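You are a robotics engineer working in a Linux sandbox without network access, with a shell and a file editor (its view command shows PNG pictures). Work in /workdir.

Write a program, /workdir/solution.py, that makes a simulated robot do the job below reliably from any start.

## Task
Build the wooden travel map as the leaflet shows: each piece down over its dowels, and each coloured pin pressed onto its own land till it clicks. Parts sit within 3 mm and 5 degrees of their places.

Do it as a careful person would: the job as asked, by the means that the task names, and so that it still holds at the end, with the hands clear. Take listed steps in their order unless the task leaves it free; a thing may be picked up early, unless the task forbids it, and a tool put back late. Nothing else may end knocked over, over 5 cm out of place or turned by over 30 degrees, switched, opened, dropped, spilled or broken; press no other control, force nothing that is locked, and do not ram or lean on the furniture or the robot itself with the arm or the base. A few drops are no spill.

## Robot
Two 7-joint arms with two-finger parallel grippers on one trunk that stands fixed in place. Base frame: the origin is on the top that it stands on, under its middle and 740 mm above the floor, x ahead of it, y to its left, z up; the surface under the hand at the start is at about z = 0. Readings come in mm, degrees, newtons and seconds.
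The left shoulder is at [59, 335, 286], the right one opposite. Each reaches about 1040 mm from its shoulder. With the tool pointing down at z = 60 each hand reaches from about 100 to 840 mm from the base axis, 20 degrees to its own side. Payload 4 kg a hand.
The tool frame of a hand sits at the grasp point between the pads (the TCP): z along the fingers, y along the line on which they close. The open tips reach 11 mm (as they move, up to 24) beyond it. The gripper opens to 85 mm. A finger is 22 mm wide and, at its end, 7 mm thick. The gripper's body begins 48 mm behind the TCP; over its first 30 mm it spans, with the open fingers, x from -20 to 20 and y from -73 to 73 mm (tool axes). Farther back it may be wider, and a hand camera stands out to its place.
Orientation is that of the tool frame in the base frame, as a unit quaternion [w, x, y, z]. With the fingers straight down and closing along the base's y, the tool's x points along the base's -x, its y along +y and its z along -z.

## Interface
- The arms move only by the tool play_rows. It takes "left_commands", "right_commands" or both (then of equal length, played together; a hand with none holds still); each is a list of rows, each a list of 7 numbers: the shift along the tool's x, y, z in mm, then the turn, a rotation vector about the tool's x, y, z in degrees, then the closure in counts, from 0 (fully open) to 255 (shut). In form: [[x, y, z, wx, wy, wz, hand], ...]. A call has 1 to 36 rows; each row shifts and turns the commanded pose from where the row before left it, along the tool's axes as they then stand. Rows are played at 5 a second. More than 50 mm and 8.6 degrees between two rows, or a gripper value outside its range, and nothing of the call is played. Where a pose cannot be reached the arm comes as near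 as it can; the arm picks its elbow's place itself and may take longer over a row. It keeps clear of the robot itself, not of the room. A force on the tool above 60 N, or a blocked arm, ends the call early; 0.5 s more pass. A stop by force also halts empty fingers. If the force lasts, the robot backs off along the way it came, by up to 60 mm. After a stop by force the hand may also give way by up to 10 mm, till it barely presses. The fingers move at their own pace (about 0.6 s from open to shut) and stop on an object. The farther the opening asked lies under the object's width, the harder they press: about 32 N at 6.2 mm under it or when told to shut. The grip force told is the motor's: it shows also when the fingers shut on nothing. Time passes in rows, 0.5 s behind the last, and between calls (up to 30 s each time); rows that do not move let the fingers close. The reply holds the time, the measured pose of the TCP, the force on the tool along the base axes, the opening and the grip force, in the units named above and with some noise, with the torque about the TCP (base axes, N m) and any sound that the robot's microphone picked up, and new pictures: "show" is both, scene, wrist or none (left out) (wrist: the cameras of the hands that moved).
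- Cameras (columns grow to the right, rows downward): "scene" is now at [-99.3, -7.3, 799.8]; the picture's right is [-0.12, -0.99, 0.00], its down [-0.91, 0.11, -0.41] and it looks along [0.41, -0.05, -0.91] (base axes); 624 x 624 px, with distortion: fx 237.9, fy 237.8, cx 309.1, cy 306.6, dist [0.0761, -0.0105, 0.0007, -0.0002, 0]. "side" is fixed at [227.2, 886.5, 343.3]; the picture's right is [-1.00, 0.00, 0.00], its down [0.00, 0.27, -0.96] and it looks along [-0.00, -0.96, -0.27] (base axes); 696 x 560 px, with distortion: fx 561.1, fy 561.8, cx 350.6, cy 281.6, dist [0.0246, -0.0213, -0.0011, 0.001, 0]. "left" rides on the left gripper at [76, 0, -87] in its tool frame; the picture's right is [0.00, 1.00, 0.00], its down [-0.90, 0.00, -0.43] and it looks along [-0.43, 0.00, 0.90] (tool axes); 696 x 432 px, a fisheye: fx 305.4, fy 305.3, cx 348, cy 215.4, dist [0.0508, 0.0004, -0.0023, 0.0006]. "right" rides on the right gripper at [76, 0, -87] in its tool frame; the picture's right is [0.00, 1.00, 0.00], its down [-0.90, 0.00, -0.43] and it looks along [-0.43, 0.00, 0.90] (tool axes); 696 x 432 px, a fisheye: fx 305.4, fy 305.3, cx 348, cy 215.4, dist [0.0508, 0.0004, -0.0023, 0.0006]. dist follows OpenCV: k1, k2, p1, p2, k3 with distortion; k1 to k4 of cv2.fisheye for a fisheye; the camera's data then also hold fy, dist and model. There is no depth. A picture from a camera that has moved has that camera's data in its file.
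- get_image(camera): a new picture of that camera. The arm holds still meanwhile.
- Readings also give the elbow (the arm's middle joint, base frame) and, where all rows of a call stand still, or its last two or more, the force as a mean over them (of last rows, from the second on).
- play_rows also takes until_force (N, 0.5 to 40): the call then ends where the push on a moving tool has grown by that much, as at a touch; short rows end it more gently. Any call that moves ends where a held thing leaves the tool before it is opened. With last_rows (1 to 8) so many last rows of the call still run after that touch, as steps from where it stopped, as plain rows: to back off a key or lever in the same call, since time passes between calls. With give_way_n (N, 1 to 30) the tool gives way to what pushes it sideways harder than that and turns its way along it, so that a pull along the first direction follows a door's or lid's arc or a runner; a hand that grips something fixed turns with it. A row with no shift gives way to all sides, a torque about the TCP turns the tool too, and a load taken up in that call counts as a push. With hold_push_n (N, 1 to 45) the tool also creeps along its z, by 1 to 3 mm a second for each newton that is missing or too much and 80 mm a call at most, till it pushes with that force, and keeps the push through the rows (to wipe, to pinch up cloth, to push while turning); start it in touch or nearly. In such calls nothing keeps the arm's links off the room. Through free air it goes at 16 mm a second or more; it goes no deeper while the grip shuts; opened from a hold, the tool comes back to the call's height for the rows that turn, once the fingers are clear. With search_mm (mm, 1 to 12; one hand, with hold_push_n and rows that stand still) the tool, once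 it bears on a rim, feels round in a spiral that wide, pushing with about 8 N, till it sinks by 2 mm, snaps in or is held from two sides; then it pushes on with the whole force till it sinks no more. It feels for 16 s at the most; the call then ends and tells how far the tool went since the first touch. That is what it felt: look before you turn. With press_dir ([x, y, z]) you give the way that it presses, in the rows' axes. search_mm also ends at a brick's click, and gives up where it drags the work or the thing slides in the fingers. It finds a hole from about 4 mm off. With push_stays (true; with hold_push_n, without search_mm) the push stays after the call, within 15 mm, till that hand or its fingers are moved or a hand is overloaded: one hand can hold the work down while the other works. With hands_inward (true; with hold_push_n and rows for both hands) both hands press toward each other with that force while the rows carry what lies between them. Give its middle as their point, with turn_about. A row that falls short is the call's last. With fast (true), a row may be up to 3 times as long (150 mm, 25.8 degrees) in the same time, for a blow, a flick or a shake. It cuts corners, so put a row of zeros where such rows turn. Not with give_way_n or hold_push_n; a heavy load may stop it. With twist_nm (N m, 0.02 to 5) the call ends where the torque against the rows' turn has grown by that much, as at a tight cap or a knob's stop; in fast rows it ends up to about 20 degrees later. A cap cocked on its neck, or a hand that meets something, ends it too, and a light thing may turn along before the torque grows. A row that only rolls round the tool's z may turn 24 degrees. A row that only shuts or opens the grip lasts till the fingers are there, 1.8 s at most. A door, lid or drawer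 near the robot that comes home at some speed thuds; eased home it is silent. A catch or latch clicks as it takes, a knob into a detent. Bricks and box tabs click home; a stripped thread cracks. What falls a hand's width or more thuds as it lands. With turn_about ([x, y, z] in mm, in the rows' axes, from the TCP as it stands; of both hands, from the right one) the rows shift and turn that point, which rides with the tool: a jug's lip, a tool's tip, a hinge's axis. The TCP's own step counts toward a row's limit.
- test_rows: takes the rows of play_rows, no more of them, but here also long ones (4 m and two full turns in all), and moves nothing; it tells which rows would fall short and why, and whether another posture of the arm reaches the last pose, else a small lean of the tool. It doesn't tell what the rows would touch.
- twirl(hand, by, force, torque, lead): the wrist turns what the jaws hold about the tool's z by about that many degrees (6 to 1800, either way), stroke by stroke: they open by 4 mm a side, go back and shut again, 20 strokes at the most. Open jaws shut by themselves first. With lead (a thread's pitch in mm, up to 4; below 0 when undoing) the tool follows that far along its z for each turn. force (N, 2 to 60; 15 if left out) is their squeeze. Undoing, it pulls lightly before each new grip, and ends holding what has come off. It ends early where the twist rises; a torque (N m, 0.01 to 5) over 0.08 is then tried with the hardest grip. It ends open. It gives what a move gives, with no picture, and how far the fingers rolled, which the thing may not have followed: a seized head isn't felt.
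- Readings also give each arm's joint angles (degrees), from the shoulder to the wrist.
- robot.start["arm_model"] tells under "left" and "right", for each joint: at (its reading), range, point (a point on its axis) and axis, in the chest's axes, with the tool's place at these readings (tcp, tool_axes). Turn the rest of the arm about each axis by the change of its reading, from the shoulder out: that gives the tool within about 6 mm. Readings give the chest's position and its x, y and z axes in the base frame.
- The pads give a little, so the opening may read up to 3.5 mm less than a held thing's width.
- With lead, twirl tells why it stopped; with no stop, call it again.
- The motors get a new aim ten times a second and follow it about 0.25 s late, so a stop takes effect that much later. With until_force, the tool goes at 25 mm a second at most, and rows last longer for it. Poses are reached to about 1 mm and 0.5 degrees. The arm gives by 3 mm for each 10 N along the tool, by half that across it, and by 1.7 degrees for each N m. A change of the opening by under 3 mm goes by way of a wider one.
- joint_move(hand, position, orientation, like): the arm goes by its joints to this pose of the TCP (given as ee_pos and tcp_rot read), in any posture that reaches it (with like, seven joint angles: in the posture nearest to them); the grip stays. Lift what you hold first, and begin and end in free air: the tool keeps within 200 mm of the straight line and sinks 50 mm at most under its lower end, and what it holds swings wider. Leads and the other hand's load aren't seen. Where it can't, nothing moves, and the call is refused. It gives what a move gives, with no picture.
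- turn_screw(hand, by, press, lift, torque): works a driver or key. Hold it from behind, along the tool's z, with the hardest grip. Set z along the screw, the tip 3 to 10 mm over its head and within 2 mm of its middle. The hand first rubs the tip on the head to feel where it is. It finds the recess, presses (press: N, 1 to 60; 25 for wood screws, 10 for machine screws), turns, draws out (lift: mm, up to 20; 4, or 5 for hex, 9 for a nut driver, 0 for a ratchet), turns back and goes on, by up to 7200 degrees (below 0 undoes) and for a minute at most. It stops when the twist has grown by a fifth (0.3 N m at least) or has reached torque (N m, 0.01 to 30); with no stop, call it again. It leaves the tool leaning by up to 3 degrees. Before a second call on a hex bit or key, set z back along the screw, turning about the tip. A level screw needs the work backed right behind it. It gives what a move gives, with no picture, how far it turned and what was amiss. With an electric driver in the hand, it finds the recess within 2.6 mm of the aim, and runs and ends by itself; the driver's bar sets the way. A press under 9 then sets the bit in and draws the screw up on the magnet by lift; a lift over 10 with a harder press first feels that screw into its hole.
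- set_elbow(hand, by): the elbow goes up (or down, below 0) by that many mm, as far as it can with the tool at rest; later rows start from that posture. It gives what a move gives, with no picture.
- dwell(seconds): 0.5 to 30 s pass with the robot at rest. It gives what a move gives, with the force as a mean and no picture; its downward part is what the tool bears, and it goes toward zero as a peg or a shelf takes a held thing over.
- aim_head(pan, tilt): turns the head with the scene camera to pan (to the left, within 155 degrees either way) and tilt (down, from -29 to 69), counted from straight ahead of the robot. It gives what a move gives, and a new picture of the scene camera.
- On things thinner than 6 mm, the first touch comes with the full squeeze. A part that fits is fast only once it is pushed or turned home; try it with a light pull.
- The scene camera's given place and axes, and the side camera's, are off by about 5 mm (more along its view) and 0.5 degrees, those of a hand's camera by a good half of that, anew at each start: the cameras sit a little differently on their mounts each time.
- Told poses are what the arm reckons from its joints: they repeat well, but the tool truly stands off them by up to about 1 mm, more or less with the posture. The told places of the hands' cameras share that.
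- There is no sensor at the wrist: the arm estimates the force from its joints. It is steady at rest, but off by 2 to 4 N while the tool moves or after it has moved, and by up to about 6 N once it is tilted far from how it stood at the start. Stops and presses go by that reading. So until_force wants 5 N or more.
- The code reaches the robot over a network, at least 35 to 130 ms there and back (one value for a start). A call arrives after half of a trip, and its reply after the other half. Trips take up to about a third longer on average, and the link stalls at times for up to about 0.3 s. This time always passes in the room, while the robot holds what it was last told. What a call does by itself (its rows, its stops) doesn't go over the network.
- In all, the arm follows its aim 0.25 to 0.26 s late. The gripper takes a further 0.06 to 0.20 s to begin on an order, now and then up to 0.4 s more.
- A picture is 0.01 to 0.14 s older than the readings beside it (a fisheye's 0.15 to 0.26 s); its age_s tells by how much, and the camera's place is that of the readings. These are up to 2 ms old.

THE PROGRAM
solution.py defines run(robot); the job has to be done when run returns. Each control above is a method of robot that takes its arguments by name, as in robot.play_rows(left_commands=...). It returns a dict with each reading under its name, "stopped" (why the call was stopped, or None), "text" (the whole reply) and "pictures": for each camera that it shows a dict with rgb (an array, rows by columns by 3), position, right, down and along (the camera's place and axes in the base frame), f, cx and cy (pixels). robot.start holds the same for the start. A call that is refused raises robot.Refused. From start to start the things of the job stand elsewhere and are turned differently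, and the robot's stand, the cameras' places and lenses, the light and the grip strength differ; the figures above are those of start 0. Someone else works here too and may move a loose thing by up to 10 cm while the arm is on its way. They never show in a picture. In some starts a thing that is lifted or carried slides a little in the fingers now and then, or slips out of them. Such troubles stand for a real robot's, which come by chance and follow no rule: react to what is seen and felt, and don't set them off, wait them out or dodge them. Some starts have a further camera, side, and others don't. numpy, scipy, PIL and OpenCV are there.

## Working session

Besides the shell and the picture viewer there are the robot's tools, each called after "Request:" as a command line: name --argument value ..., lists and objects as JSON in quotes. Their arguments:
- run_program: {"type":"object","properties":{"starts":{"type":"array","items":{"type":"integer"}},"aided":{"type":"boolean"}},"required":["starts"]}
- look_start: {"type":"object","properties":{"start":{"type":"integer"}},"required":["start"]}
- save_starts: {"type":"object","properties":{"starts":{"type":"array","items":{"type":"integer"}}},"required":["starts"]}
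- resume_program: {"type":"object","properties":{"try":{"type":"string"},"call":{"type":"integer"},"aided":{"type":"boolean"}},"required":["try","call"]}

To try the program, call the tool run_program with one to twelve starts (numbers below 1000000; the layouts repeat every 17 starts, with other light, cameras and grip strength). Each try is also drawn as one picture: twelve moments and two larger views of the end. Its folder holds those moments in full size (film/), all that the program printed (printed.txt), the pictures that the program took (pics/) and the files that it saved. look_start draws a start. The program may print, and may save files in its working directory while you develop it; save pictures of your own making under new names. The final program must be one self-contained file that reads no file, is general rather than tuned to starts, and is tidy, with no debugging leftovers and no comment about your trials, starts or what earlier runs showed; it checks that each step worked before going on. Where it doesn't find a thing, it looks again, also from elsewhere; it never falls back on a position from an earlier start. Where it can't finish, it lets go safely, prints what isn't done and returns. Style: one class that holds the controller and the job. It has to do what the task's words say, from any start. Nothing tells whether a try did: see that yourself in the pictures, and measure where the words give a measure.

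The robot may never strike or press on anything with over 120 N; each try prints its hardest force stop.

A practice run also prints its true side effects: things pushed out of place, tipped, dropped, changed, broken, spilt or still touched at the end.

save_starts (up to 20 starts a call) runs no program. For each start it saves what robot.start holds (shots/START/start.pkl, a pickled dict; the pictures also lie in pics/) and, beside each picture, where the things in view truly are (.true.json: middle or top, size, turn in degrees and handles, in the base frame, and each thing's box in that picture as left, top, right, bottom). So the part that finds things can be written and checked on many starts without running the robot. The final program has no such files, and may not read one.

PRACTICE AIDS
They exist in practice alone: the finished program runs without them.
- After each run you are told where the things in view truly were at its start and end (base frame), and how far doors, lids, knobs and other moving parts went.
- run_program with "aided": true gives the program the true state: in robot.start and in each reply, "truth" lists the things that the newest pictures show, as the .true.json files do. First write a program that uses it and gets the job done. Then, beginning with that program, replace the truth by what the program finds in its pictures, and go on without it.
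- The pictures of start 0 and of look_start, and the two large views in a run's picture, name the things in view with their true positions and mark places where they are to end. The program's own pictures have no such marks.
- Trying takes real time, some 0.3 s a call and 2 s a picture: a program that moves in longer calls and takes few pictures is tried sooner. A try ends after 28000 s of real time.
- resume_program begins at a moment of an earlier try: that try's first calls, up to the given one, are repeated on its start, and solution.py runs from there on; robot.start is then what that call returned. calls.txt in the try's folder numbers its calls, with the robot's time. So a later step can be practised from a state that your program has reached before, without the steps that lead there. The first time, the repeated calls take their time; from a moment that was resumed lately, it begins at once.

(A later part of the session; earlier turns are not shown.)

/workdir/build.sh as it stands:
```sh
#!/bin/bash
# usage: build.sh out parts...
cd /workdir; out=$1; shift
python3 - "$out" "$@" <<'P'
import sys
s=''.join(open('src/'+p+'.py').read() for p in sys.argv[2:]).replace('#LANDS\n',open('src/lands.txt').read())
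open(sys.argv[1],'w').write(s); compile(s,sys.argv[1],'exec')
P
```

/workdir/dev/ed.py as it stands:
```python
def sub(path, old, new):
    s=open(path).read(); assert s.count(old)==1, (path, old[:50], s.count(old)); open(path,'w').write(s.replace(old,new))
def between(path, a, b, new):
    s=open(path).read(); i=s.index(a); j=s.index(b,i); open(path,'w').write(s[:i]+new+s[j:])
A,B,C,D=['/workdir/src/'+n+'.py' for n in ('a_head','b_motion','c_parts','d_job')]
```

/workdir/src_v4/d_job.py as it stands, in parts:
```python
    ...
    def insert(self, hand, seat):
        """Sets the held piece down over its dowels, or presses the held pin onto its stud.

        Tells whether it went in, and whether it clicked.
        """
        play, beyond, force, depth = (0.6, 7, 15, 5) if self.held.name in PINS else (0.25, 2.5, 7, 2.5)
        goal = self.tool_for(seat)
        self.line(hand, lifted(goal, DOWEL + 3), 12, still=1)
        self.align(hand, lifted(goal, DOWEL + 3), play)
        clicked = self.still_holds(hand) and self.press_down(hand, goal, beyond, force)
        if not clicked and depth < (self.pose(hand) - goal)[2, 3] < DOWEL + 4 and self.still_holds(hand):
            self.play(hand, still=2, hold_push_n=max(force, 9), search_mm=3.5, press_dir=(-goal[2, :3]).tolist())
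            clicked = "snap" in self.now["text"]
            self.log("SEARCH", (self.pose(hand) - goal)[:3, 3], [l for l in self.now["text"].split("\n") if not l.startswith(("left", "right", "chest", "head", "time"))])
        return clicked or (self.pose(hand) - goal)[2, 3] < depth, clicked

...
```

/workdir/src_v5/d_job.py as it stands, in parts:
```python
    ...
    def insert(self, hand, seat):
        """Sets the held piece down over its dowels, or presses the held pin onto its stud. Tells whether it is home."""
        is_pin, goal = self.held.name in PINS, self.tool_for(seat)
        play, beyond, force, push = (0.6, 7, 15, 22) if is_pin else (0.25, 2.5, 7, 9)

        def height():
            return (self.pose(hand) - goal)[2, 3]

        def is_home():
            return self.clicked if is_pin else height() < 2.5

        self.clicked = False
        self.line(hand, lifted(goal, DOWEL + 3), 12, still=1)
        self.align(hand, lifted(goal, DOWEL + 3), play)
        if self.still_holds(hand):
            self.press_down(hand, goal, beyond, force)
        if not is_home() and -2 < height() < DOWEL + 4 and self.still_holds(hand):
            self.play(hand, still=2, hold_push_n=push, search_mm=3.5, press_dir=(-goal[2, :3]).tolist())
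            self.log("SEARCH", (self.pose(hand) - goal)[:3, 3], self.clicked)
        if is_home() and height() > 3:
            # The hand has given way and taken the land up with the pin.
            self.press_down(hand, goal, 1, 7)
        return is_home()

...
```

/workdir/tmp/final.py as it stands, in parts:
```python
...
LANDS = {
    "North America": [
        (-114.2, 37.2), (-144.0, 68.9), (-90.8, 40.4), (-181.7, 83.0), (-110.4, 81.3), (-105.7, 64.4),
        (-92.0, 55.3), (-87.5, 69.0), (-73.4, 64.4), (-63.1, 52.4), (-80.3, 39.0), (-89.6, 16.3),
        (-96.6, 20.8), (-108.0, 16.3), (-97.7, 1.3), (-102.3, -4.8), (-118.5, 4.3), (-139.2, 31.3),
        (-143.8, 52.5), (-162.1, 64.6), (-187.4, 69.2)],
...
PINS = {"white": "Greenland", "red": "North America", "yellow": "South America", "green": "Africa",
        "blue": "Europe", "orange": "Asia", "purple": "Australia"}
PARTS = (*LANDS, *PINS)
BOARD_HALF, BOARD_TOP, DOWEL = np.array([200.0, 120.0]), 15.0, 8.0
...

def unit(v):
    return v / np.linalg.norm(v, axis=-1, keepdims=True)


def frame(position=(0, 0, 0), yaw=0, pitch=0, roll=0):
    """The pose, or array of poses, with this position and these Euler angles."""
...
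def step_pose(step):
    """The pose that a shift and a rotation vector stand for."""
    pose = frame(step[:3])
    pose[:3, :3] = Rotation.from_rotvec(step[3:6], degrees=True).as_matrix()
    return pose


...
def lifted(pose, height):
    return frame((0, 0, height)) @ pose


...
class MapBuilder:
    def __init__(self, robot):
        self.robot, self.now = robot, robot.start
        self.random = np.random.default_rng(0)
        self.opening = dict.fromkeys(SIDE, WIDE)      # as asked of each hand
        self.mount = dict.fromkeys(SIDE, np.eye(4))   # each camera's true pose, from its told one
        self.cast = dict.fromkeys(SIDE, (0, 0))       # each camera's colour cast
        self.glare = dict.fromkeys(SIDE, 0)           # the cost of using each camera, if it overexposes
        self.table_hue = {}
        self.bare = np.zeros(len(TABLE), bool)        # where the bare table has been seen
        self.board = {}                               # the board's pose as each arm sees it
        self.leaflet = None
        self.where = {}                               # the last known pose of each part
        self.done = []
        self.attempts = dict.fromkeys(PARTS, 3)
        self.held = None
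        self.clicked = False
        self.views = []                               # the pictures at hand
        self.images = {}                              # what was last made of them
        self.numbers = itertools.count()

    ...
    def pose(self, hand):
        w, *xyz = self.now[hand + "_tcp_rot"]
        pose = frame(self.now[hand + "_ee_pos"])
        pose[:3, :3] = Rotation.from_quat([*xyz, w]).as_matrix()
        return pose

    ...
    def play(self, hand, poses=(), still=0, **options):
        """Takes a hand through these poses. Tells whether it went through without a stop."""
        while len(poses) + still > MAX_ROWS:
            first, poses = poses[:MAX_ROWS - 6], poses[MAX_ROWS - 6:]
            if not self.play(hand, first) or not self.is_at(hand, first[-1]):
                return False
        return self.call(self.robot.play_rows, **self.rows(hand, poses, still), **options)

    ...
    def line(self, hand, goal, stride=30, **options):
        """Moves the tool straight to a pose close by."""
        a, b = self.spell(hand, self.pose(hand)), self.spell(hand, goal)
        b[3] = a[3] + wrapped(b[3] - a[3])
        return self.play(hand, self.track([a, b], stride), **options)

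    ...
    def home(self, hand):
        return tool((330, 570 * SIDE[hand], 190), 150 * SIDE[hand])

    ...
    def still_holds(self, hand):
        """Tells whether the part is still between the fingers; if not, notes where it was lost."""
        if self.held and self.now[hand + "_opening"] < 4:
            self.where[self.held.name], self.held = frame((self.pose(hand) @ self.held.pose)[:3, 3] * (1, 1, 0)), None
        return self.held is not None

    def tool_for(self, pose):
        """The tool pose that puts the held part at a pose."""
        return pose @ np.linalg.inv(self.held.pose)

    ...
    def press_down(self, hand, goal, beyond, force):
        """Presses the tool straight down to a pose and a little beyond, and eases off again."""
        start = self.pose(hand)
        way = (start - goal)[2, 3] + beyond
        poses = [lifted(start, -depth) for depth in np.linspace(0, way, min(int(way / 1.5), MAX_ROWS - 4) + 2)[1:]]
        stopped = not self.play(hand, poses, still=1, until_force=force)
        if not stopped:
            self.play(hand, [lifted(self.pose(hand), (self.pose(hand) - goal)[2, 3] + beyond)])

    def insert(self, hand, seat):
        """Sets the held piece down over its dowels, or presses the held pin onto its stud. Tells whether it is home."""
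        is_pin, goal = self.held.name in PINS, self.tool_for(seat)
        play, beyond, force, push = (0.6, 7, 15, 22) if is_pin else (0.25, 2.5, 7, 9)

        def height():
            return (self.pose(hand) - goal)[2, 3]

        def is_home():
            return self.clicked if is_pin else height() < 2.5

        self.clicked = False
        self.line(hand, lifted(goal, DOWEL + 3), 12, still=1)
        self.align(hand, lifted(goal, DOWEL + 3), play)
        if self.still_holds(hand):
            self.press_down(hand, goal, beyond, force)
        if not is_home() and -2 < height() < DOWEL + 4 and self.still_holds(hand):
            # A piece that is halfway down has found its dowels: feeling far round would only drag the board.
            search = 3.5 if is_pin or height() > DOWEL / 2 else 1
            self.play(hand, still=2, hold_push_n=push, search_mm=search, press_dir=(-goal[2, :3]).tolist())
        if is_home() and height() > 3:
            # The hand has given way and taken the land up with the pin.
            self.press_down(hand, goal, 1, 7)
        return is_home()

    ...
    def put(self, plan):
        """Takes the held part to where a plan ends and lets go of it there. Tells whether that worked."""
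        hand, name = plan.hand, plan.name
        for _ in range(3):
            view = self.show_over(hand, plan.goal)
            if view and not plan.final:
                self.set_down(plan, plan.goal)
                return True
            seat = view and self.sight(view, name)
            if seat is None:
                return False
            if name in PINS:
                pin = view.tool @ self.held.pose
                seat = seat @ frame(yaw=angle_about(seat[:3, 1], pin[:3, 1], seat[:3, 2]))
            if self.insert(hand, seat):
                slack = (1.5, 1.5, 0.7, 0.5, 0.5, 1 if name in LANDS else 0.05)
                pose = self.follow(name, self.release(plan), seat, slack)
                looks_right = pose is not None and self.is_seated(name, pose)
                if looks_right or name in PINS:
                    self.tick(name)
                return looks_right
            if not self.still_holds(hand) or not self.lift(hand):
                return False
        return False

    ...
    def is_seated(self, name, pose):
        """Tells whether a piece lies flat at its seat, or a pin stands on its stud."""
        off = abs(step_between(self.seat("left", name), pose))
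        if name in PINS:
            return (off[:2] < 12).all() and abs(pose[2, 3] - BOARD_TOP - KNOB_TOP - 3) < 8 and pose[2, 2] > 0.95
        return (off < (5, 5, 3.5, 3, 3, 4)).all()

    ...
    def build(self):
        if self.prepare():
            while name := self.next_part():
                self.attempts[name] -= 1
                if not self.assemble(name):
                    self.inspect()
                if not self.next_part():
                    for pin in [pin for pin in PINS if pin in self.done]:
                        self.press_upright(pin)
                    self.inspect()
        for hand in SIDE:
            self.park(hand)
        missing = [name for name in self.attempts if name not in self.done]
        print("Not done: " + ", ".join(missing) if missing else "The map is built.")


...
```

Request:
run_program --starts '[236,237]'

```text
start 236: the program ran to its end; ended at 732 s after 360 calls; force stops 0; side effects: none; picture: runs/027_start236/film.png
truly, at the start (base frame, mm): map board middle [424.0, -101.0, 12.0], turned -91.0 degrees; north america piece middle [260.0, -456.0, 15.0], turned -59.0 degrees; south america piece middle [427.0, -417.0, 15.0], turned -77.0 degrees; greenland piece middle [374.0, -512.0, 15.0], turned 102.0 degrees; europe piece middle [144.0, -110.0, 15.0], turned 124.0 degrees; africa piece middle [307.0, 245.0, 15.0], turned 9.0 degrees; asia piece middle [545.0, 201.0, 15.0], turned -81.0 degrees; australia piece middle [591.0, -560.0, 15.0], turned 40.0 degrees; compass rose middle [556.0, -465.0, 11.0], turned -37.0 degrees; red map pin middle [165.0, 128.0, 14.0], turned 79.0 degrees; yellow map pin middle [176.0, -261.0, 14.0], turned -16.0 degrees; white map pin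 middle [415.0, 134.0, 14.0], turned -64.0 degrees; blue map pin middle [162.0, -4.0, 14.0], turned -169.0 degrees; green map pin middle [210.0, 218.0, 14.0], turned 100.0 degrees; orange map pin middle [172.0, 77.0, 14.0], turned 21.0 degrees; purple map pin middle [245.0, -315.0, 14.0], turned 89.0 degrees
truly, at the end (base frame, mm): map board middle [424.0, -101.0, 12.0], turned -91.0 degrees; north america piece middle [465.0, 25.0, 30.0], turned -92.0 degrees; south america piece middle [368.0, -36.0, 30.0], turned -91.0 degrees; greenland piece middle [508.0, -56.0, 30.0], turned -91.0 degrees; europe piece middle [482.0, -129.0, 30.0], turned -91.0 degrees; africa piece middle [399.0, -122.0, 30.0], turned -91.0 degrees; asia piece middle [461.0, -215.0, 30.0], turned -91.0 degrees; australia piece middle [360.0, -254.0, 30.0], turned -91.0 degrees; compass rose middle [374.0, 45.0, 26.0], turned -92.0 degrees; red map pin middle [463.0, 13.0, 50.0], turned 75.0 degrees; yellow map pin middle [382.0, -39.0, 50.0], turned -17.0 degrees; white map pin middle [508.0, -58.0, 50.0], turned -62.0 degrees; blue map pin middle [482.0, -136.0, 50.0], turned -167.0 degrees; green map pin middle [412.0, -128.0, 50.0], turned 95.0 degrees; orange map pin middle [467.0, -214.0, 50.0], turned 22.0 degrees; purple map pin middle [360.0, -254.0, 50.0], turned 89.0 degrees
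The map is built.

start 237: the program ran to its end; ended at 693 s after 364 calls; force stops 0; side effects: none; picture: runs/027_start237/film.png
truly, at the start (base frame, mm): map board middle [425.0, 0.0, 12.0], turned -90.0 degrees; north america piece middle [200.0, -247.0, 15.0], turned -123.0 degrees; south america piece middle [670.0, -320.0, 15.0], turned 50.0 degrees; greenland piece middle [366.0, -349.0, 15.0], turned -160.0 degrees; europe piece middle [139.0, 217.0, 15.0], turned 72.0 degrees; africa piece middle [382.0, 494.0, 15.0], turned -63.0 degrees; asia piece middle [519.0, 293.0, 15.0], turned 9.0 degrees; australia piece middle [539.0, -344.0, 15.0], turned -32.0 degrees; compass rose middle [539.0, -252.0, 11.0], turned -85.0 degrees; red map pin middle [258.0, 172.0, 20.0], turned 175.0 degrees; yellow map pin middle [154.0, 40.0, 14.0], turned 3.0 degrees; white map pin middle [216.0, 74.0, 20.0], turned 27.0 degrees; blue map pin middle [153.0, -5.0, 14.0], turned -169.0 degrees; green map pin middle [219.0, 271.0, 14.0], turned 136.0 degrees; orange map pin middle [570.0, -34.0, 14.0], turned 85.0 degrees; purple map pin middle [108.0, 35.0, 14.0], turned -71.0 degrees
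truly, at the end (base frame, mm): map board middle [425.0, 0.0, 12.0], turned -90.0 degrees; north america piece middle [465.0, 126.0, 30.0], turned -90.0 degrees; south america piece middle [368.0, 64.0, 30.0], turned -90.0 degrees; greenland piece middle [510.0, 47.0, 30.0], turned -91.0 degrees; europe piece middle [483.0, -27.0, 30.0], turned -90.0 degrees; africa piece middle [402.0, -21.0, 30.0], turned -90.0 degrees; asia piece middle [465.0, -114.0, 30.0], turned -90.0 degrees; australia piece middle [366.0, -155.0, 30.0], turned -90.0 degrees; compass rose middle [373.0, 145.0, 26.0], turned -90.0 degrees; red map pin middle [463.0, 114.0, 50.0], turned 176.0 degrees; yellow map pin middle [382.0, 60.0, 50.0], turned 1.0 degrees; white map pin middle [509.0, 45.0, 50.0], turned 25.0 degrees; blue map pin middle [484.0, -34.0, 50.0], turned -164.0 degrees; green map pin middle [416.0, -28.0, 50.0], turned 135.0 degrees; orange map pin middle [471.0, -113.0, 50.0], turned 88.0 degrees; purple map pin middle [366.0, -155.0, 50.0], turned -112.0 degrees
The map is built.
```

```bash
cd /workdir; sed -n '98,130p' runs/026_start236/calls.txt | awk '{printf "%s:%s%s ", $1,$2,($4=="test_rows"?"t":"")}'; echo; ls runs/026_start236/pics | grep png | awk -F_ '$1>95 && $1<145' | tr '\n' ' '; cat > solution.py <<'E'
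def run(robot):
    s = robot.start
    print(s['text'][:500].replace('\n', ' | '))
    for t in robot.get_image(camera="right")["truth"]:
        if 'greenland' in t['name'] or 'board' in t['name']: print(t)
E
```

```text
98:218.2 99:219.6 100:221.2 101:221.4t 102:223.6 103:225.1 104:226.1 105:227.1 106:228.2 107:229.7 108:231.4 109:232.2 110:232.3t 111:240.1 112:243.4 113:244.8 114:246.5 115:248.3 116:248.5t 117:252.8 118:253.1t 119:257.6 120:257.8t 121:263.5 122:263.7t 123:265.9 124:266.1t 125:269.1 126:270.0t 127:275.1 128:275.3t 129:280.3 130:280.6t 
098_right.png 100_right.png 109_right.png 119_right.png 128_right.png 142_right.png 144_right.png 
```

```bash
cd /workdir; sed -n '74,118p' runs/026_start236/calls.txt | awk '{printf "%s:%s%s ", $1,$2,($4=="test_rows"?"t":"")}'; python3 - <<'E'
import cv2, numpy as np
t=[cv2.resize(cv2.imread(f'/workdir/runs/026_start236/pics/{n}_right.png')[150:330,258:438],None,fx=2.2,fy=2.2,interpolation=cv2.INTER_CUBIC) for n in ('109','119','128')]
cv2.imwrite('/workdir/tmp/m.png',np.hstack(t))
E
```

```text
74:162.4 75:163.8 76:165.6 77:165.9t 78:170.2 79:171.3 80:173.5 81:175.1 82:176.8 83:176.9t 84:183.6 85:186.3 86:187.9 87:188.9 88:189.9 89:190.9 90:192.4 91:209.6 92:211.2 93:211.3t 94:213.5 95:215.2 96:216.2 97:217.2 98:218.2 99:219.6 100:221.2 101:221.4t 102:223.6 103:225.1 104:226.1 105:227.1 106:228.2 107:229.7 108:231.4 109:232.2 110:232.3t 111:240.1 112:243.4 113:244.8 114:246.5 115:248.3 116:248.5t 117:252.8 118:253.1t 
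```

View /workdir/tmp/m.png

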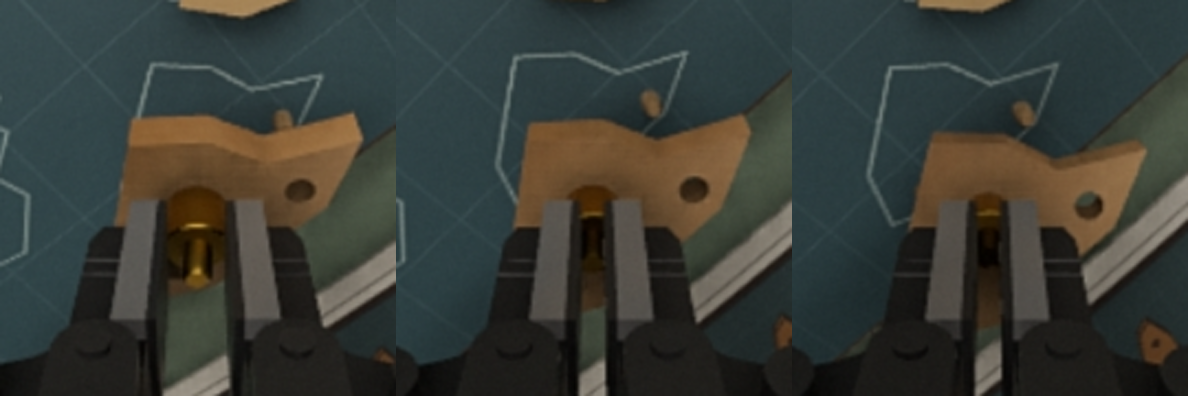

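Request:
resume_program --try "runs/026_start236" --call 91 --aided true

```text
start 236: the program ran to its end; ended at 210 s after 1 calls; force stops 0; side effects: map greenland is still touched; picture: runs/028_start236/film.png
truly, at the start (base frame, mm): map board middle [424.0, -101.0, 12.0], turned -91.0 degrees; north america piece middle [260.0, -456.0, 15.0], turned -59.0 degrees; south america piece middle [427.0, -417.0, 15.0], turned -77.0 degrees; greenland piece middle [374.0, -512.0, 15.0], turned 102.0 degrees; europe piece middle [144.0, -110.0, 15.0], turned 124.0 degrees; africa piece middle [307.0, 245.0, 15.0], turned 9.0 degrees; asia piece middle [545.0, 201.0, 15.0], turned -81.0 degrees; australia piece middle [591.0, -560.0, 15.0], turned 40.0 degrees; compass rose middle [556.0, -465.0, 11.0], turned -37.0 degrees; red map pin middle [165.0, 128.0, 14.0], turned 79.0 degrees; yellow map pin middle [176.0, -261.0, 14.0], turned -16.0 degrees; white map pin middle [415.0, 134.0, 14.0], turned -64.0 degrees; blue map pin middle [162.0, -4.0, 14.0], turned -169.0 degrees; green map pin middle [210.0, 218.0, 14.0], turned 100.0 degrees; orange map pin middle [172.0, 77.0, 14.0], turned 21.0 degrees; purple map pin middle [245.0, -315.0, 14.0], turned 89.0 degrees
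truly, at the end (base frame, mm): map board middle [424.0, -101.0, 12.0], turned -91.0 degrees; north america piece middle [466.0, 24.0, 30.0], turned -91.0 degrees; south america piece middle [427.0, -417.0, 15.0], turned -77.0 degrees; greenland piece middle [508.0, -57.0, 31.0], turned -90.0 degrees; europe piece middle [144.0, -110.0, 15.0], turned 124.0 degrees; africa piece middle [307.0, 245.0, 15.0], turned 9.0 degrees; asia piece middle [545.0, 201.0, 15.0], turned -81.0 degrees; australia piece middle [591.0, -560.0, 15.0], turned 40.0 degrees; compass rose middle [556.0, -465.0, 11.0], turned -37.0 degrees; red map pin middle [165.0, 128.0, 14.0], turned 79.0 degrees; yellow map pin middle [176.0, -261.0, 14.0], turned -16.0 degrees; white map pin middle [415.0, 134.0, 14.0], turned -64.0 degrees; blue map pin middle [162.0, -4.0, 14.0], turned -169.0 degrees; green map pin middle [210.0, 218.0, 14.0], turned 100.0 degrees; orange map pin middle [172.0, 77.0, 14.0], turned 21.0 degrees; purple map pin middle [245.0, -315.0, 14.0], turned 89.0 degrees
time: 209.6 | left_ee_pos: [329.7, 570.1, 189.5] | left_tcp_rot: [-0.001, 0.966, -0.259, 0.0] | left_wrist_force: [-0.6, -0.8, -0.6] | left_mean force: [0.09, -0.55, -0.82] | left_wrist_torque: [0.27, -0.13, -0.17] | left_opening: 85.1 | left_grip_force: 0.1 | left_joint angles: [-53.8, 16.3, -14.9, 111.9, 5.3, 52.3, 66.2] | left_elbow: [124.0, 426.9, 689.9] | right_ee_pos: [505.6, -60.8, 61.0] | right_tcp_rot: [0.02, 0.387, 0.921, 0.048] | right_wrist_force: [2.2, 5.2, 7.1] | right_mean force: [-0.8, 0.67, 6.32] | right_w
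{'name': 'map board', 'centre': [424.0, -101.0, 12.0], 'size': [400.0, 240.0, 23.0], 'yaw': -91.0, 'tilt': 0, 'foot_top_z': [0.0, 23.0]}
{'name': 'greenland piece', 'centre': [508.0, -57.0, 31.0], 'size': [67.0, 42.0, 29.0], 'yaw': -90.0, 'tilt': 4, 'foot_top_z': [13.0, 48.0]}
```

```bash
cd /workdir/dev; python3 - <<'E'
from ed import *
sub(D,'''            # A piece that is halfway down has found its dowels: feeling far round would only drag the board.
            search = 3.5 if is_pin or height() > DOWEL / 2 else 1
            self.play(hand, still=2, hold_push_n=push, search_mm=search, press_dir=(-goal[2, :3]).tolist())
''','''            self.play(hand, still=2, hold_push_n=push, search_mm=3.5, press_dir=(-goal[2, :3]).tolist())
''')
sub(D,'''        """Sets the held piece down over its dowels, or presses the held pin onto its stud. Tells whether it is home."""''',
'''        """Sets the held piece down over its dowels, or presses the held pin onto its stud. Tells whether it is on."""''')
between(D,'''        def is_home():''','''        self.clicked = False
        self.line(hand, lifted(goal, DOWEL + 3), 12''','''        def is_on():
            return self.clicked if is_pin else height() < 0.6 * DOWEL

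''')
sub(D,"        if not is_home() and -2 <","        if not is_on() and -2 <")
sub(D,'''        if is_home() and height() > 3:
            # The hand has given way and taken the land up with the pin.
            self.press_down(hand, goal, 1, 7)
        return is_home()''','''        if is_on() and height() > 3:
            # The hand may have given way and taken the work up with it.
            self.press_down(hand, goal, 1, 7)
        return is_on()''')
sub(D,'''            if self.insert(hand, seat):
                slack =''','''            if self.insert(hand, seat):
                # A piece that did not feel right down counts only after a look from all round.
                felt_right = name in PINS or (self.pose(hand) - seat @ np.linalg.inv(view_hold))[2, 3] < 2.5
                slack =''')
sub(D,"                looks_right = pose is not None and self.is_seated(name, pose)","                looks_right = felt_right and pose is not None and self.is_seated(name, pose)")
# the height is taken from the goal, which stays known even if the part is lost on the way
sub(D,'''            if self.insert(hand, seat):''','''            goal = self.tool_for(seat)
            if self.insert(hand, goal):''')
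sub(D,"(self.pose(hand) - seat @ np.linalg.inv(view_hold))[2, 3]","(self.pose(hand) - goal)[2, 3]")
sub(D,"def insert(self, hand, seat):","def insert(self, hand, goal):")
sub(D,"        is_pin, goal = self.held.name in PINS, self.tool_for(seat)\n","        is_pin = self.held.name in PINS\n")
sub(D,'''            self.where[self.held.name], self.held = frame((self.pose(hand) @ self.held.pose)[:3, 3] * (1, 1, 0)), None
''','''            print(f"Lost hold of {title(self.held.name)}.")
            self.where[self.held.name], self.held = frame((self.pose(hand) @ self.held.pose)[:3, 3] * (1, 1, 0)), None
''')
sub(D,"missing = [name for name in self.attempts if name not in self.done]","missing = [title(name) for name in PARTS if name not in self.done]")
sub(A,'''def unit(v):''','''def title(name):
    return f"the {name} {'pin' if name in PINS else 'piece'}"


def unit(v):''')
E
cd ..; ./final.sh; awk '/def insert/,/def press_upright/' tmp/final.py
cat > src/t_high.py <<'E'

    def log(self, *a):
        print('%5.0f' % self.now['time'], file=open('log.txt', 'a'), *[np.round(np.float64(x), 2) if isinstance(x, (float, np.ndarray, np.floating)) else x for x in a])


def run(robot):
    """Pieces only, with false heights, turns and tilts put into the first insertion of each."""
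    np.set_printoptions(precision=2, suppress=True, linewidth=200)
    m = MapBuilder(robot)
    for p in PINS: m.attempts[p] = 0
    rng = np.random.default_rng(int(abs(robot.start['left_ee_pos'][0]) * 10))
    insert0, seen = m.insert, set()
    sight0 = m.sight
    def sight(view, name):
        seat = sight0(view, name)
        if seat is None or name in seen: return seat
        seen.add(name); k = rng.integers(3)
        m.log('TEST', name, k)
        if k == 0: return lifted(seat, -rng.uniform(2.6, 4))
        if k == 1: return lifted(seat, -2) @ frame(yaw=rng.uniform(0, 360)) @ frame(pitch=4) @ np.linalg.inv(frame(yaw=0)) if False else lifted(seat, -2) @ step_pose(np.r_[0, 0, 0, 4 * unit(rng.normal(size=2)), 0])
        # one hole over its dowel, the other well off
        hole = frame((*np.subtract(LANDS[name][1], LANDS[name][0]), 0)); span = np.linalg.norm(np.subtract(*LANDS[name][1:3]))
        return lifted(seat, 2) @ hole @ frame(yaw=np.degrees(5 / span) * rng.choice((-1, 1))) @ np.linalg.inv(hole)
    m.sight = sight
    m.build()
E
./build.sh solution.py a_head b_motion c_parts d_job t_high
```

```text
unused function run
unused function __init__
1408 lines
    def insert(self, hand, goal):
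        """Sets the held piece down over its dowels, or presses the held pin onto its stud. Tells whether it is on."""
        is_pin = self.held.name in PINS
        play, beyond, force, push = (0.6, 7, 15, 22) if is_pin else (0.25, 2.5, 7, 9)

        def height():
            return (self.pose(hand) - goal)[2, 3]

        def is_on():
            return self.clicked if is_pin else height() < 0.6 * DOWEL

        self.clicked = False
        self.line(hand, lifted(goal, DOWEL + 3), 12, still=1)
        self.align(hand, lifted(goal, DOWEL + 3), play)
        if self.still_holds(hand):
            self.press_down(hand, goal, beyond, force)
        if not is_on() and -2 < height() < DOWEL + 4 and self.still_holds(hand):
            self.play(hand, still=2, hold_push_n=push, search_mm=3.5, press_dir=(-goal[2, :3]).tolist())
        if is_on() and height() > 3:
            # The hand may have given way and taken the work up with it.
            self.press_down(hand, goal, 1, 7)
        return is_on()

    def release(self, plan):
        """Opens the fingers as they were before the grip and draws them back. Gives the picture from there."""
        hand = plan.hand
        if self.held:
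            self.where[self.held.name], self.held = settled(self.held.name, self.pose(hand) @ self.held.pose), None
        self.grip(hand, plan.opening)
        self.line(hand, backed(self.pose(hand), HOVER), 20, still=2, show="wrist")
        return self.view(hand)

    def set_down(self, plan, place):
        """Lowers the held part till it rests at a place, and lets go."""
        self.line(plan.hand, self.tool_for(lifted(place, 12)), 12, until_force=9)
        if self.still_holds(plan.hand):
            self.press_down(plan.hand, self.tool_for(place), 2.5, 7)
        self.release(plan)

    def put(self, plan):
        """Takes the held part to where a plan ends and lets go of it there. Tells whether that worked."""
        hand, name = plan.hand, plan.name
        for _ in range(3):
            view = self.show_over(hand, plan.goal)
            if view and not plan.final:
                self.set_down(plan, plan.goal)
                return True
            seat = view and self.sight(view, name)
            if seat is None:
                return False
            if name in PINS:
                pin = view.tool @ self.held.pose
                seat = seat @ frame(yaw=angle_about(seat[:3, 1], pin[:3, 1], seat[:3, 2]))
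            goal = self.tool_for(seat)
            if self.insert(hand, goal):
                # A piece that did not feel right down counts only after a look from all round.
                felt_right = name in PINS or (self.pose(hand) - goal)[2, 3] < 2.5
                slack = (1.5, 1.5, 0.7, 0.5, 0.5, 1 if name in LANDS else 0.05)
                pose = self.follow(name, self.release(plan), seat, slack)
                looks_right = felt_right and pose is not None and self.is_seated(name, pose)
                if looks_right or name in PINS:
                    self.tick(name)
                return looks_right
            if not self.still_holds(hand) or not self.lift(hand):
                return False
        return False

    def press_upright(self, name):
```

Request:
run_program --starts '[236,227,201]'

```text
start 236: the program ran to its end; ended at 620 s after 280 calls; force stops 0; side effects: none; picture: runs/029_start236/film.png
truly, at the start (base frame, mm): map board middle [424.0, -101.0, 12.0], turned -91.0 degrees; north america piece middle [260.0, -456.0, 15.0], turned -59.0 degrees; south america piece middle [427.0, -417.0, 15.0], turned -77.0 degrees; greenland piece middle [374.0, -512.0, 15.0], turned 102.0 degrees; europe piece middle [144.0, -110.0, 15.0], turned 124.0 degrees; africa piece middle [307.0, 245.0, 15.0], turned 9.0 degrees; asia piece middle [545.0, 201.0, 15.0], turned -81.0 degrees; australia piece middle [591.0, -560.0, 15.0], turned 40.0 degrees; compass rose middle [556.0, -465.0, 11.0], turned -37.0 degrees; red map pin middle [165.0, 128.0, 14.0], turned 79.0 degrees; yellow map pin middle [176.0, -261.0, 14.0], turned -16.0 degrees; white map pin middle [415.0, 134.0, 14.0], turned -64.0 degrees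; blue map pin middle [162.0, -4.0, 14.0], turned -169.0 degrees; green map pin middle [210.0, 218.0, 14.0], turned 100.0 degrees; orange map pin middle [172.0, 77.0, 14.0], turned 21.0 degrees; purple map pin middle [245.0, -315.0, 14.0], turned 89.0 degrees
truly, at the end (base frame, mm): map board middle [420.0, -101.0, 12.0], turned -92.0 degrees; north america piece middle [463.0, 23.0, 30.0], turned -91.0 degrees; south america piece middle [366.0, -34.0, 30.0], turned -92.0 degrees; greenland piece middle [506.0, -57.0, 30.0], turned -91.0 degrees; europe piece middle [477.0, -130.0, 30.0], turned -91.0 degrees; africa piece middle [395.0, -122.0, 30.0], turned -92.0 degrees; asia piece middle [457.0, -215.0, 30.0], turned -92.0 degrees; australia piece middle [356.0, -254.0, 30.0], turned -90.0 degrees; compass rose middle [371.0, 45.0, 26.0], turned -91.0 degrees; red map pin middle [165.0, 128.0, 14.0], turned 79.0 degrees; yellow map pin middle [176.0, -261.0, 14.0], turned -16.0 degrees; white map pin middle [415.0, 134.0, 14.0], turned -64.0 degrees; blue map pin middle [162.0, -4.0, 14.0], turned -169.0 degrees; green map pin middle [210.0, 218.0, 14.0], turned 100.0 degrees; orange map pin middle [172.0, 77.0, 14.0], turned 21.0 degrees; purple map pin middle [245.0, -315.0, 14.0], turned 89.0 degrees
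Not done: the white pin, the red pin, the yellow pin, the green pin, the blue pin, the orange pin, the purple pin

start 227: the program ran to its end; ended at 690 s after 319 calls; force stops 0; side effects: none; picture: runs/029_start227/film.png
truly, at the start (base frame, mm): map board middle [390.0, 60.0, 12.0], turned -82.0 degrees; north america piece middle [32.0, -148.0, 15.0], turned -32.0 degrees; south america piece middle [244.0, -242.0, 15.0], turned -143.0 degrees; greenland piece middle [480.0, -388.0, 15.0], turned -152.0 degrees; europe piece middle [117.0, 235.0, 15.0], turned -80.0 degrees; africa piece middle [221.0, 457.0, 15.0], turned -1.0 degrees; asia piece middle [453.0, 363.0, 15.0], turned -19.0 degrees; australia piece middle [237.0, -372.0, 15.0], turned -95.0 degrees; compass rose middle [612.0, -204.0, 11.0], turned -77.0 degrees; red map pin middle [13.0, 239.0, 14.0], turned 28.0 degrees; yellow map pin middle [144.0, 64.0, 14.0], turned 74.0 degrees; white map pin middle [145.0, -32.0, 14.0], turned 115.0 degrees; blue map pin middle [192.0, 295.0, 14.0], turned -8.0 degrees; green map pin middle [78.0, 101.0, 14.0], turned 136.0 degrees; orange map pin middle [302.0, 322.0, 14.0], turned -154.0 degrees; purple map pin middle [144.0, 9.0, 14.0], turned 111.0 degrees
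truly, at the end (base frame, mm): map board middle [389.0, 60.0, 12.0], turned -82.0 degrees; north america piece middle [411.0, 189.0, 30.0], turned -82.0 degrees; south america piece middle [325.0, 116.0, 30.0], turned -83.0 degrees; greenland piece middle [466.0, 117.0, 30.0], turned -82.0 degrees; europe piece middle [450.0, 41.0, 30.0], turned -83.0 degrees; africa piece middle [369.0, 35.0, 30.0], turned -82.0 degrees; asia piece middle [445.0, -48.0, 30.0], turned -82.0 degrees; australia piece middle [351.0, -102.0, 30.0], turned -82.0 degrees; compass rose middle [318.0, 197.0, 26.0], turned -83.0 degrees; red map pin middle [13.0, 239.0, 14.0], turned 28.0 degrees; yellow map pin middle [144.0, 64.0, 14.0], turned 74.0 degrees; white map pin middle [145.0, -32.0, 14.0], turned 115.0 degrees; blue map pin middle [192.0, 295.0, 14.0], turned -8.0 degrees; green map pin middle [78.0, 101.0, 14.0], turned 136.0 degrees; orange map pin middle [302.0, 322.0, 14.0], turned -154.0 degrees; purple map pin middle [144.0, 9.0, 14.0], turned 111.0 degrees
Not done: the white pin, the red pin, the yellow pin, the green pin, the blue pin, the orange pin, the purple pin

start 201: the program ran to its end; ended at 562 s after 267 calls; force stops 0; side effects: none; picture: runs/029_start201/film.png
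truly, at the start (base frame, mm): map board middle [376.0, 151.0, 12.0], turned -90.0 degrees; north america piece middle [57.0, -183.0, 15.0], turned -97.0 degrees; south america piece middle [551.0, -261.0, 15.0], turned -6.0 degrees; greenland piece middle [455.0, -371.0, 15.0], turned 68.0 degrees; europe piece middle [167.0, 417.0, 15.0], turned -76.0 degrees; africa piece middle [322.0, 537.0, 15.0], turned 21.0 degrees; asia piece middle [499.0, 562.0, 15.0], turned -113.0 degrees; australia piece middle [184.0, -191.0, 15.0], turned -178.0 degrees; compass rose middle [396.0, -109.0, 11.0], turned -69.0 degrees; red map pin middle [306.0, -113.0, 14.0], turned 116.0 degrees; yellow map pin middle [89.0, 222.0, 14.0], turned 44.0 degrees; white map pin middle [83.0, 8.0, 14.0], turned 4.0 degrees; blue map pin middle [129.0, 138.0, 14.0], turned -124.0 degrees; green map pin middle [454.0, 388.0, 14.0], turned 40.0 degrees; orange map pin middle [409.0, 390.0, 14.0], turned -42.0 degrees; purple map pin middle [227.0, -116.0, 14.0], turned -42.0 degrees
truly, at the end (base frame, mm): map board middle [374.0, 151.0, 12.0], turned -90.0 degrees; north america piece middle [414.0, 277.0, 30.0], turned -91.0 degrees; south america piece middle [318.0, 215.0, 30.0], turned -90.0 degrees; greenland piece middle [459.0, 198.0, 30.0], turned -90.0 degrees; europe piece middle [433.0, 125.0, 30.0], turned -90.0 degrees; africa piece middle [351.0, 129.0, 30.0], turned -90.0 degrees; asia piece middle [415.0, 37.0, 30.0], turned -90.0 degrees; australia piece middle [315.0, -5.0, 30.0], turned -89.0 degrees; compass rose middle [321.0, 295.0, 26.0], turned -90.0 degrees; red map pin middle [306.0, -113.0, 14.0], turned 116.0 degrees; yellow map pin middle [89.0, 222.0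, 14.0], turned 44.0 degrees; white map pin middle [83.0, 8.0, 14.0], turned 4.0 degrees; blue map pin middle [129.0, 138.0, 14.0], turned -124.0 degrees; green map pin middle [454.0, 388.0, 14.0], turned 40.0 degrees; orange map pin middle [409.0, 390.0, 14.0], turned -42.0 degrees; purple map pin middle [227.0, -116.0, 14.0], turned -42.0 degrees
Not done: the white pin, the red pin, the yellow pin, the green pin, the blue pin, the orange pin, the purple pin
```

```bash
cd /workdir; for s in 236 227 201; do awk '/TEST/{printf "\n%s k%s:", substr($3,1,6), $NF} /lower/{printf " %s", $3} /SEARCH/{printf " S"} /RESULT/{printf " R=%s", $(NF-1)} /DOUBT|LOST/{printf " %s", $2}' runs/029_start$s/log.txt; done; echo; ./final.sh; cp tmp/final.py solution.py; cp solution.py tmp/final_v3.py; python3 -c "print([(s,s%17) for s in (306,310,315,317,319,1007,2012,3017,40011,50003,60010,700015)])"
```

```text
North k1: 1.95 R=True
Greenl k0: 3.75 3.75 R=False
Europe k0: 2.58 R=False
Asia k2: 5.34 S 1.0 R=True
Africa k2: 1.8 R=False 0.45 R=True
South k0: 3.63 3.53 R=False
Austra k2: 5.22 S R=False 0.67 R=True
compas k1: 0.81 R=False R=False
North k2: 4.63 4.63 R=False 0.05 R=True
Greenl k2: 4.06 3.96 R=False 0.46 R=True
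Europe k1: 2.4 R=False
Asia k0: 3.56 3.56 R=False
Africa k0: 3.21 3.21 R=False
South k1: 1.18 R=False
Austra k2: 6.45 S R=False -0.48 R=True
compas k2: 5.75 S 3.95 R=False 0.14 R=True
North k2: 5.33 S 3.43 R=False -0.42 R=True
Greenl k0: 3.74 3.74 R=False
Europe k1: 3.06 3.06 R=False
Asia k0: 3.79 3.79 R=False
Africa k0: 2.93 R=False
South k0: 3.3 3.3 R=False
Austra k1: 2.04 R=True
compas k0: 2.39 R=True
unused function run
unused function __init__
1408 lines
[(306, 0), (310, 4), (315, 9), (317, 11), (319, 13), (1007, 4), (2012, 6), (3017, 8), (40011, 10), (50003, 6), (60010, 0), (700015, 6)]
```

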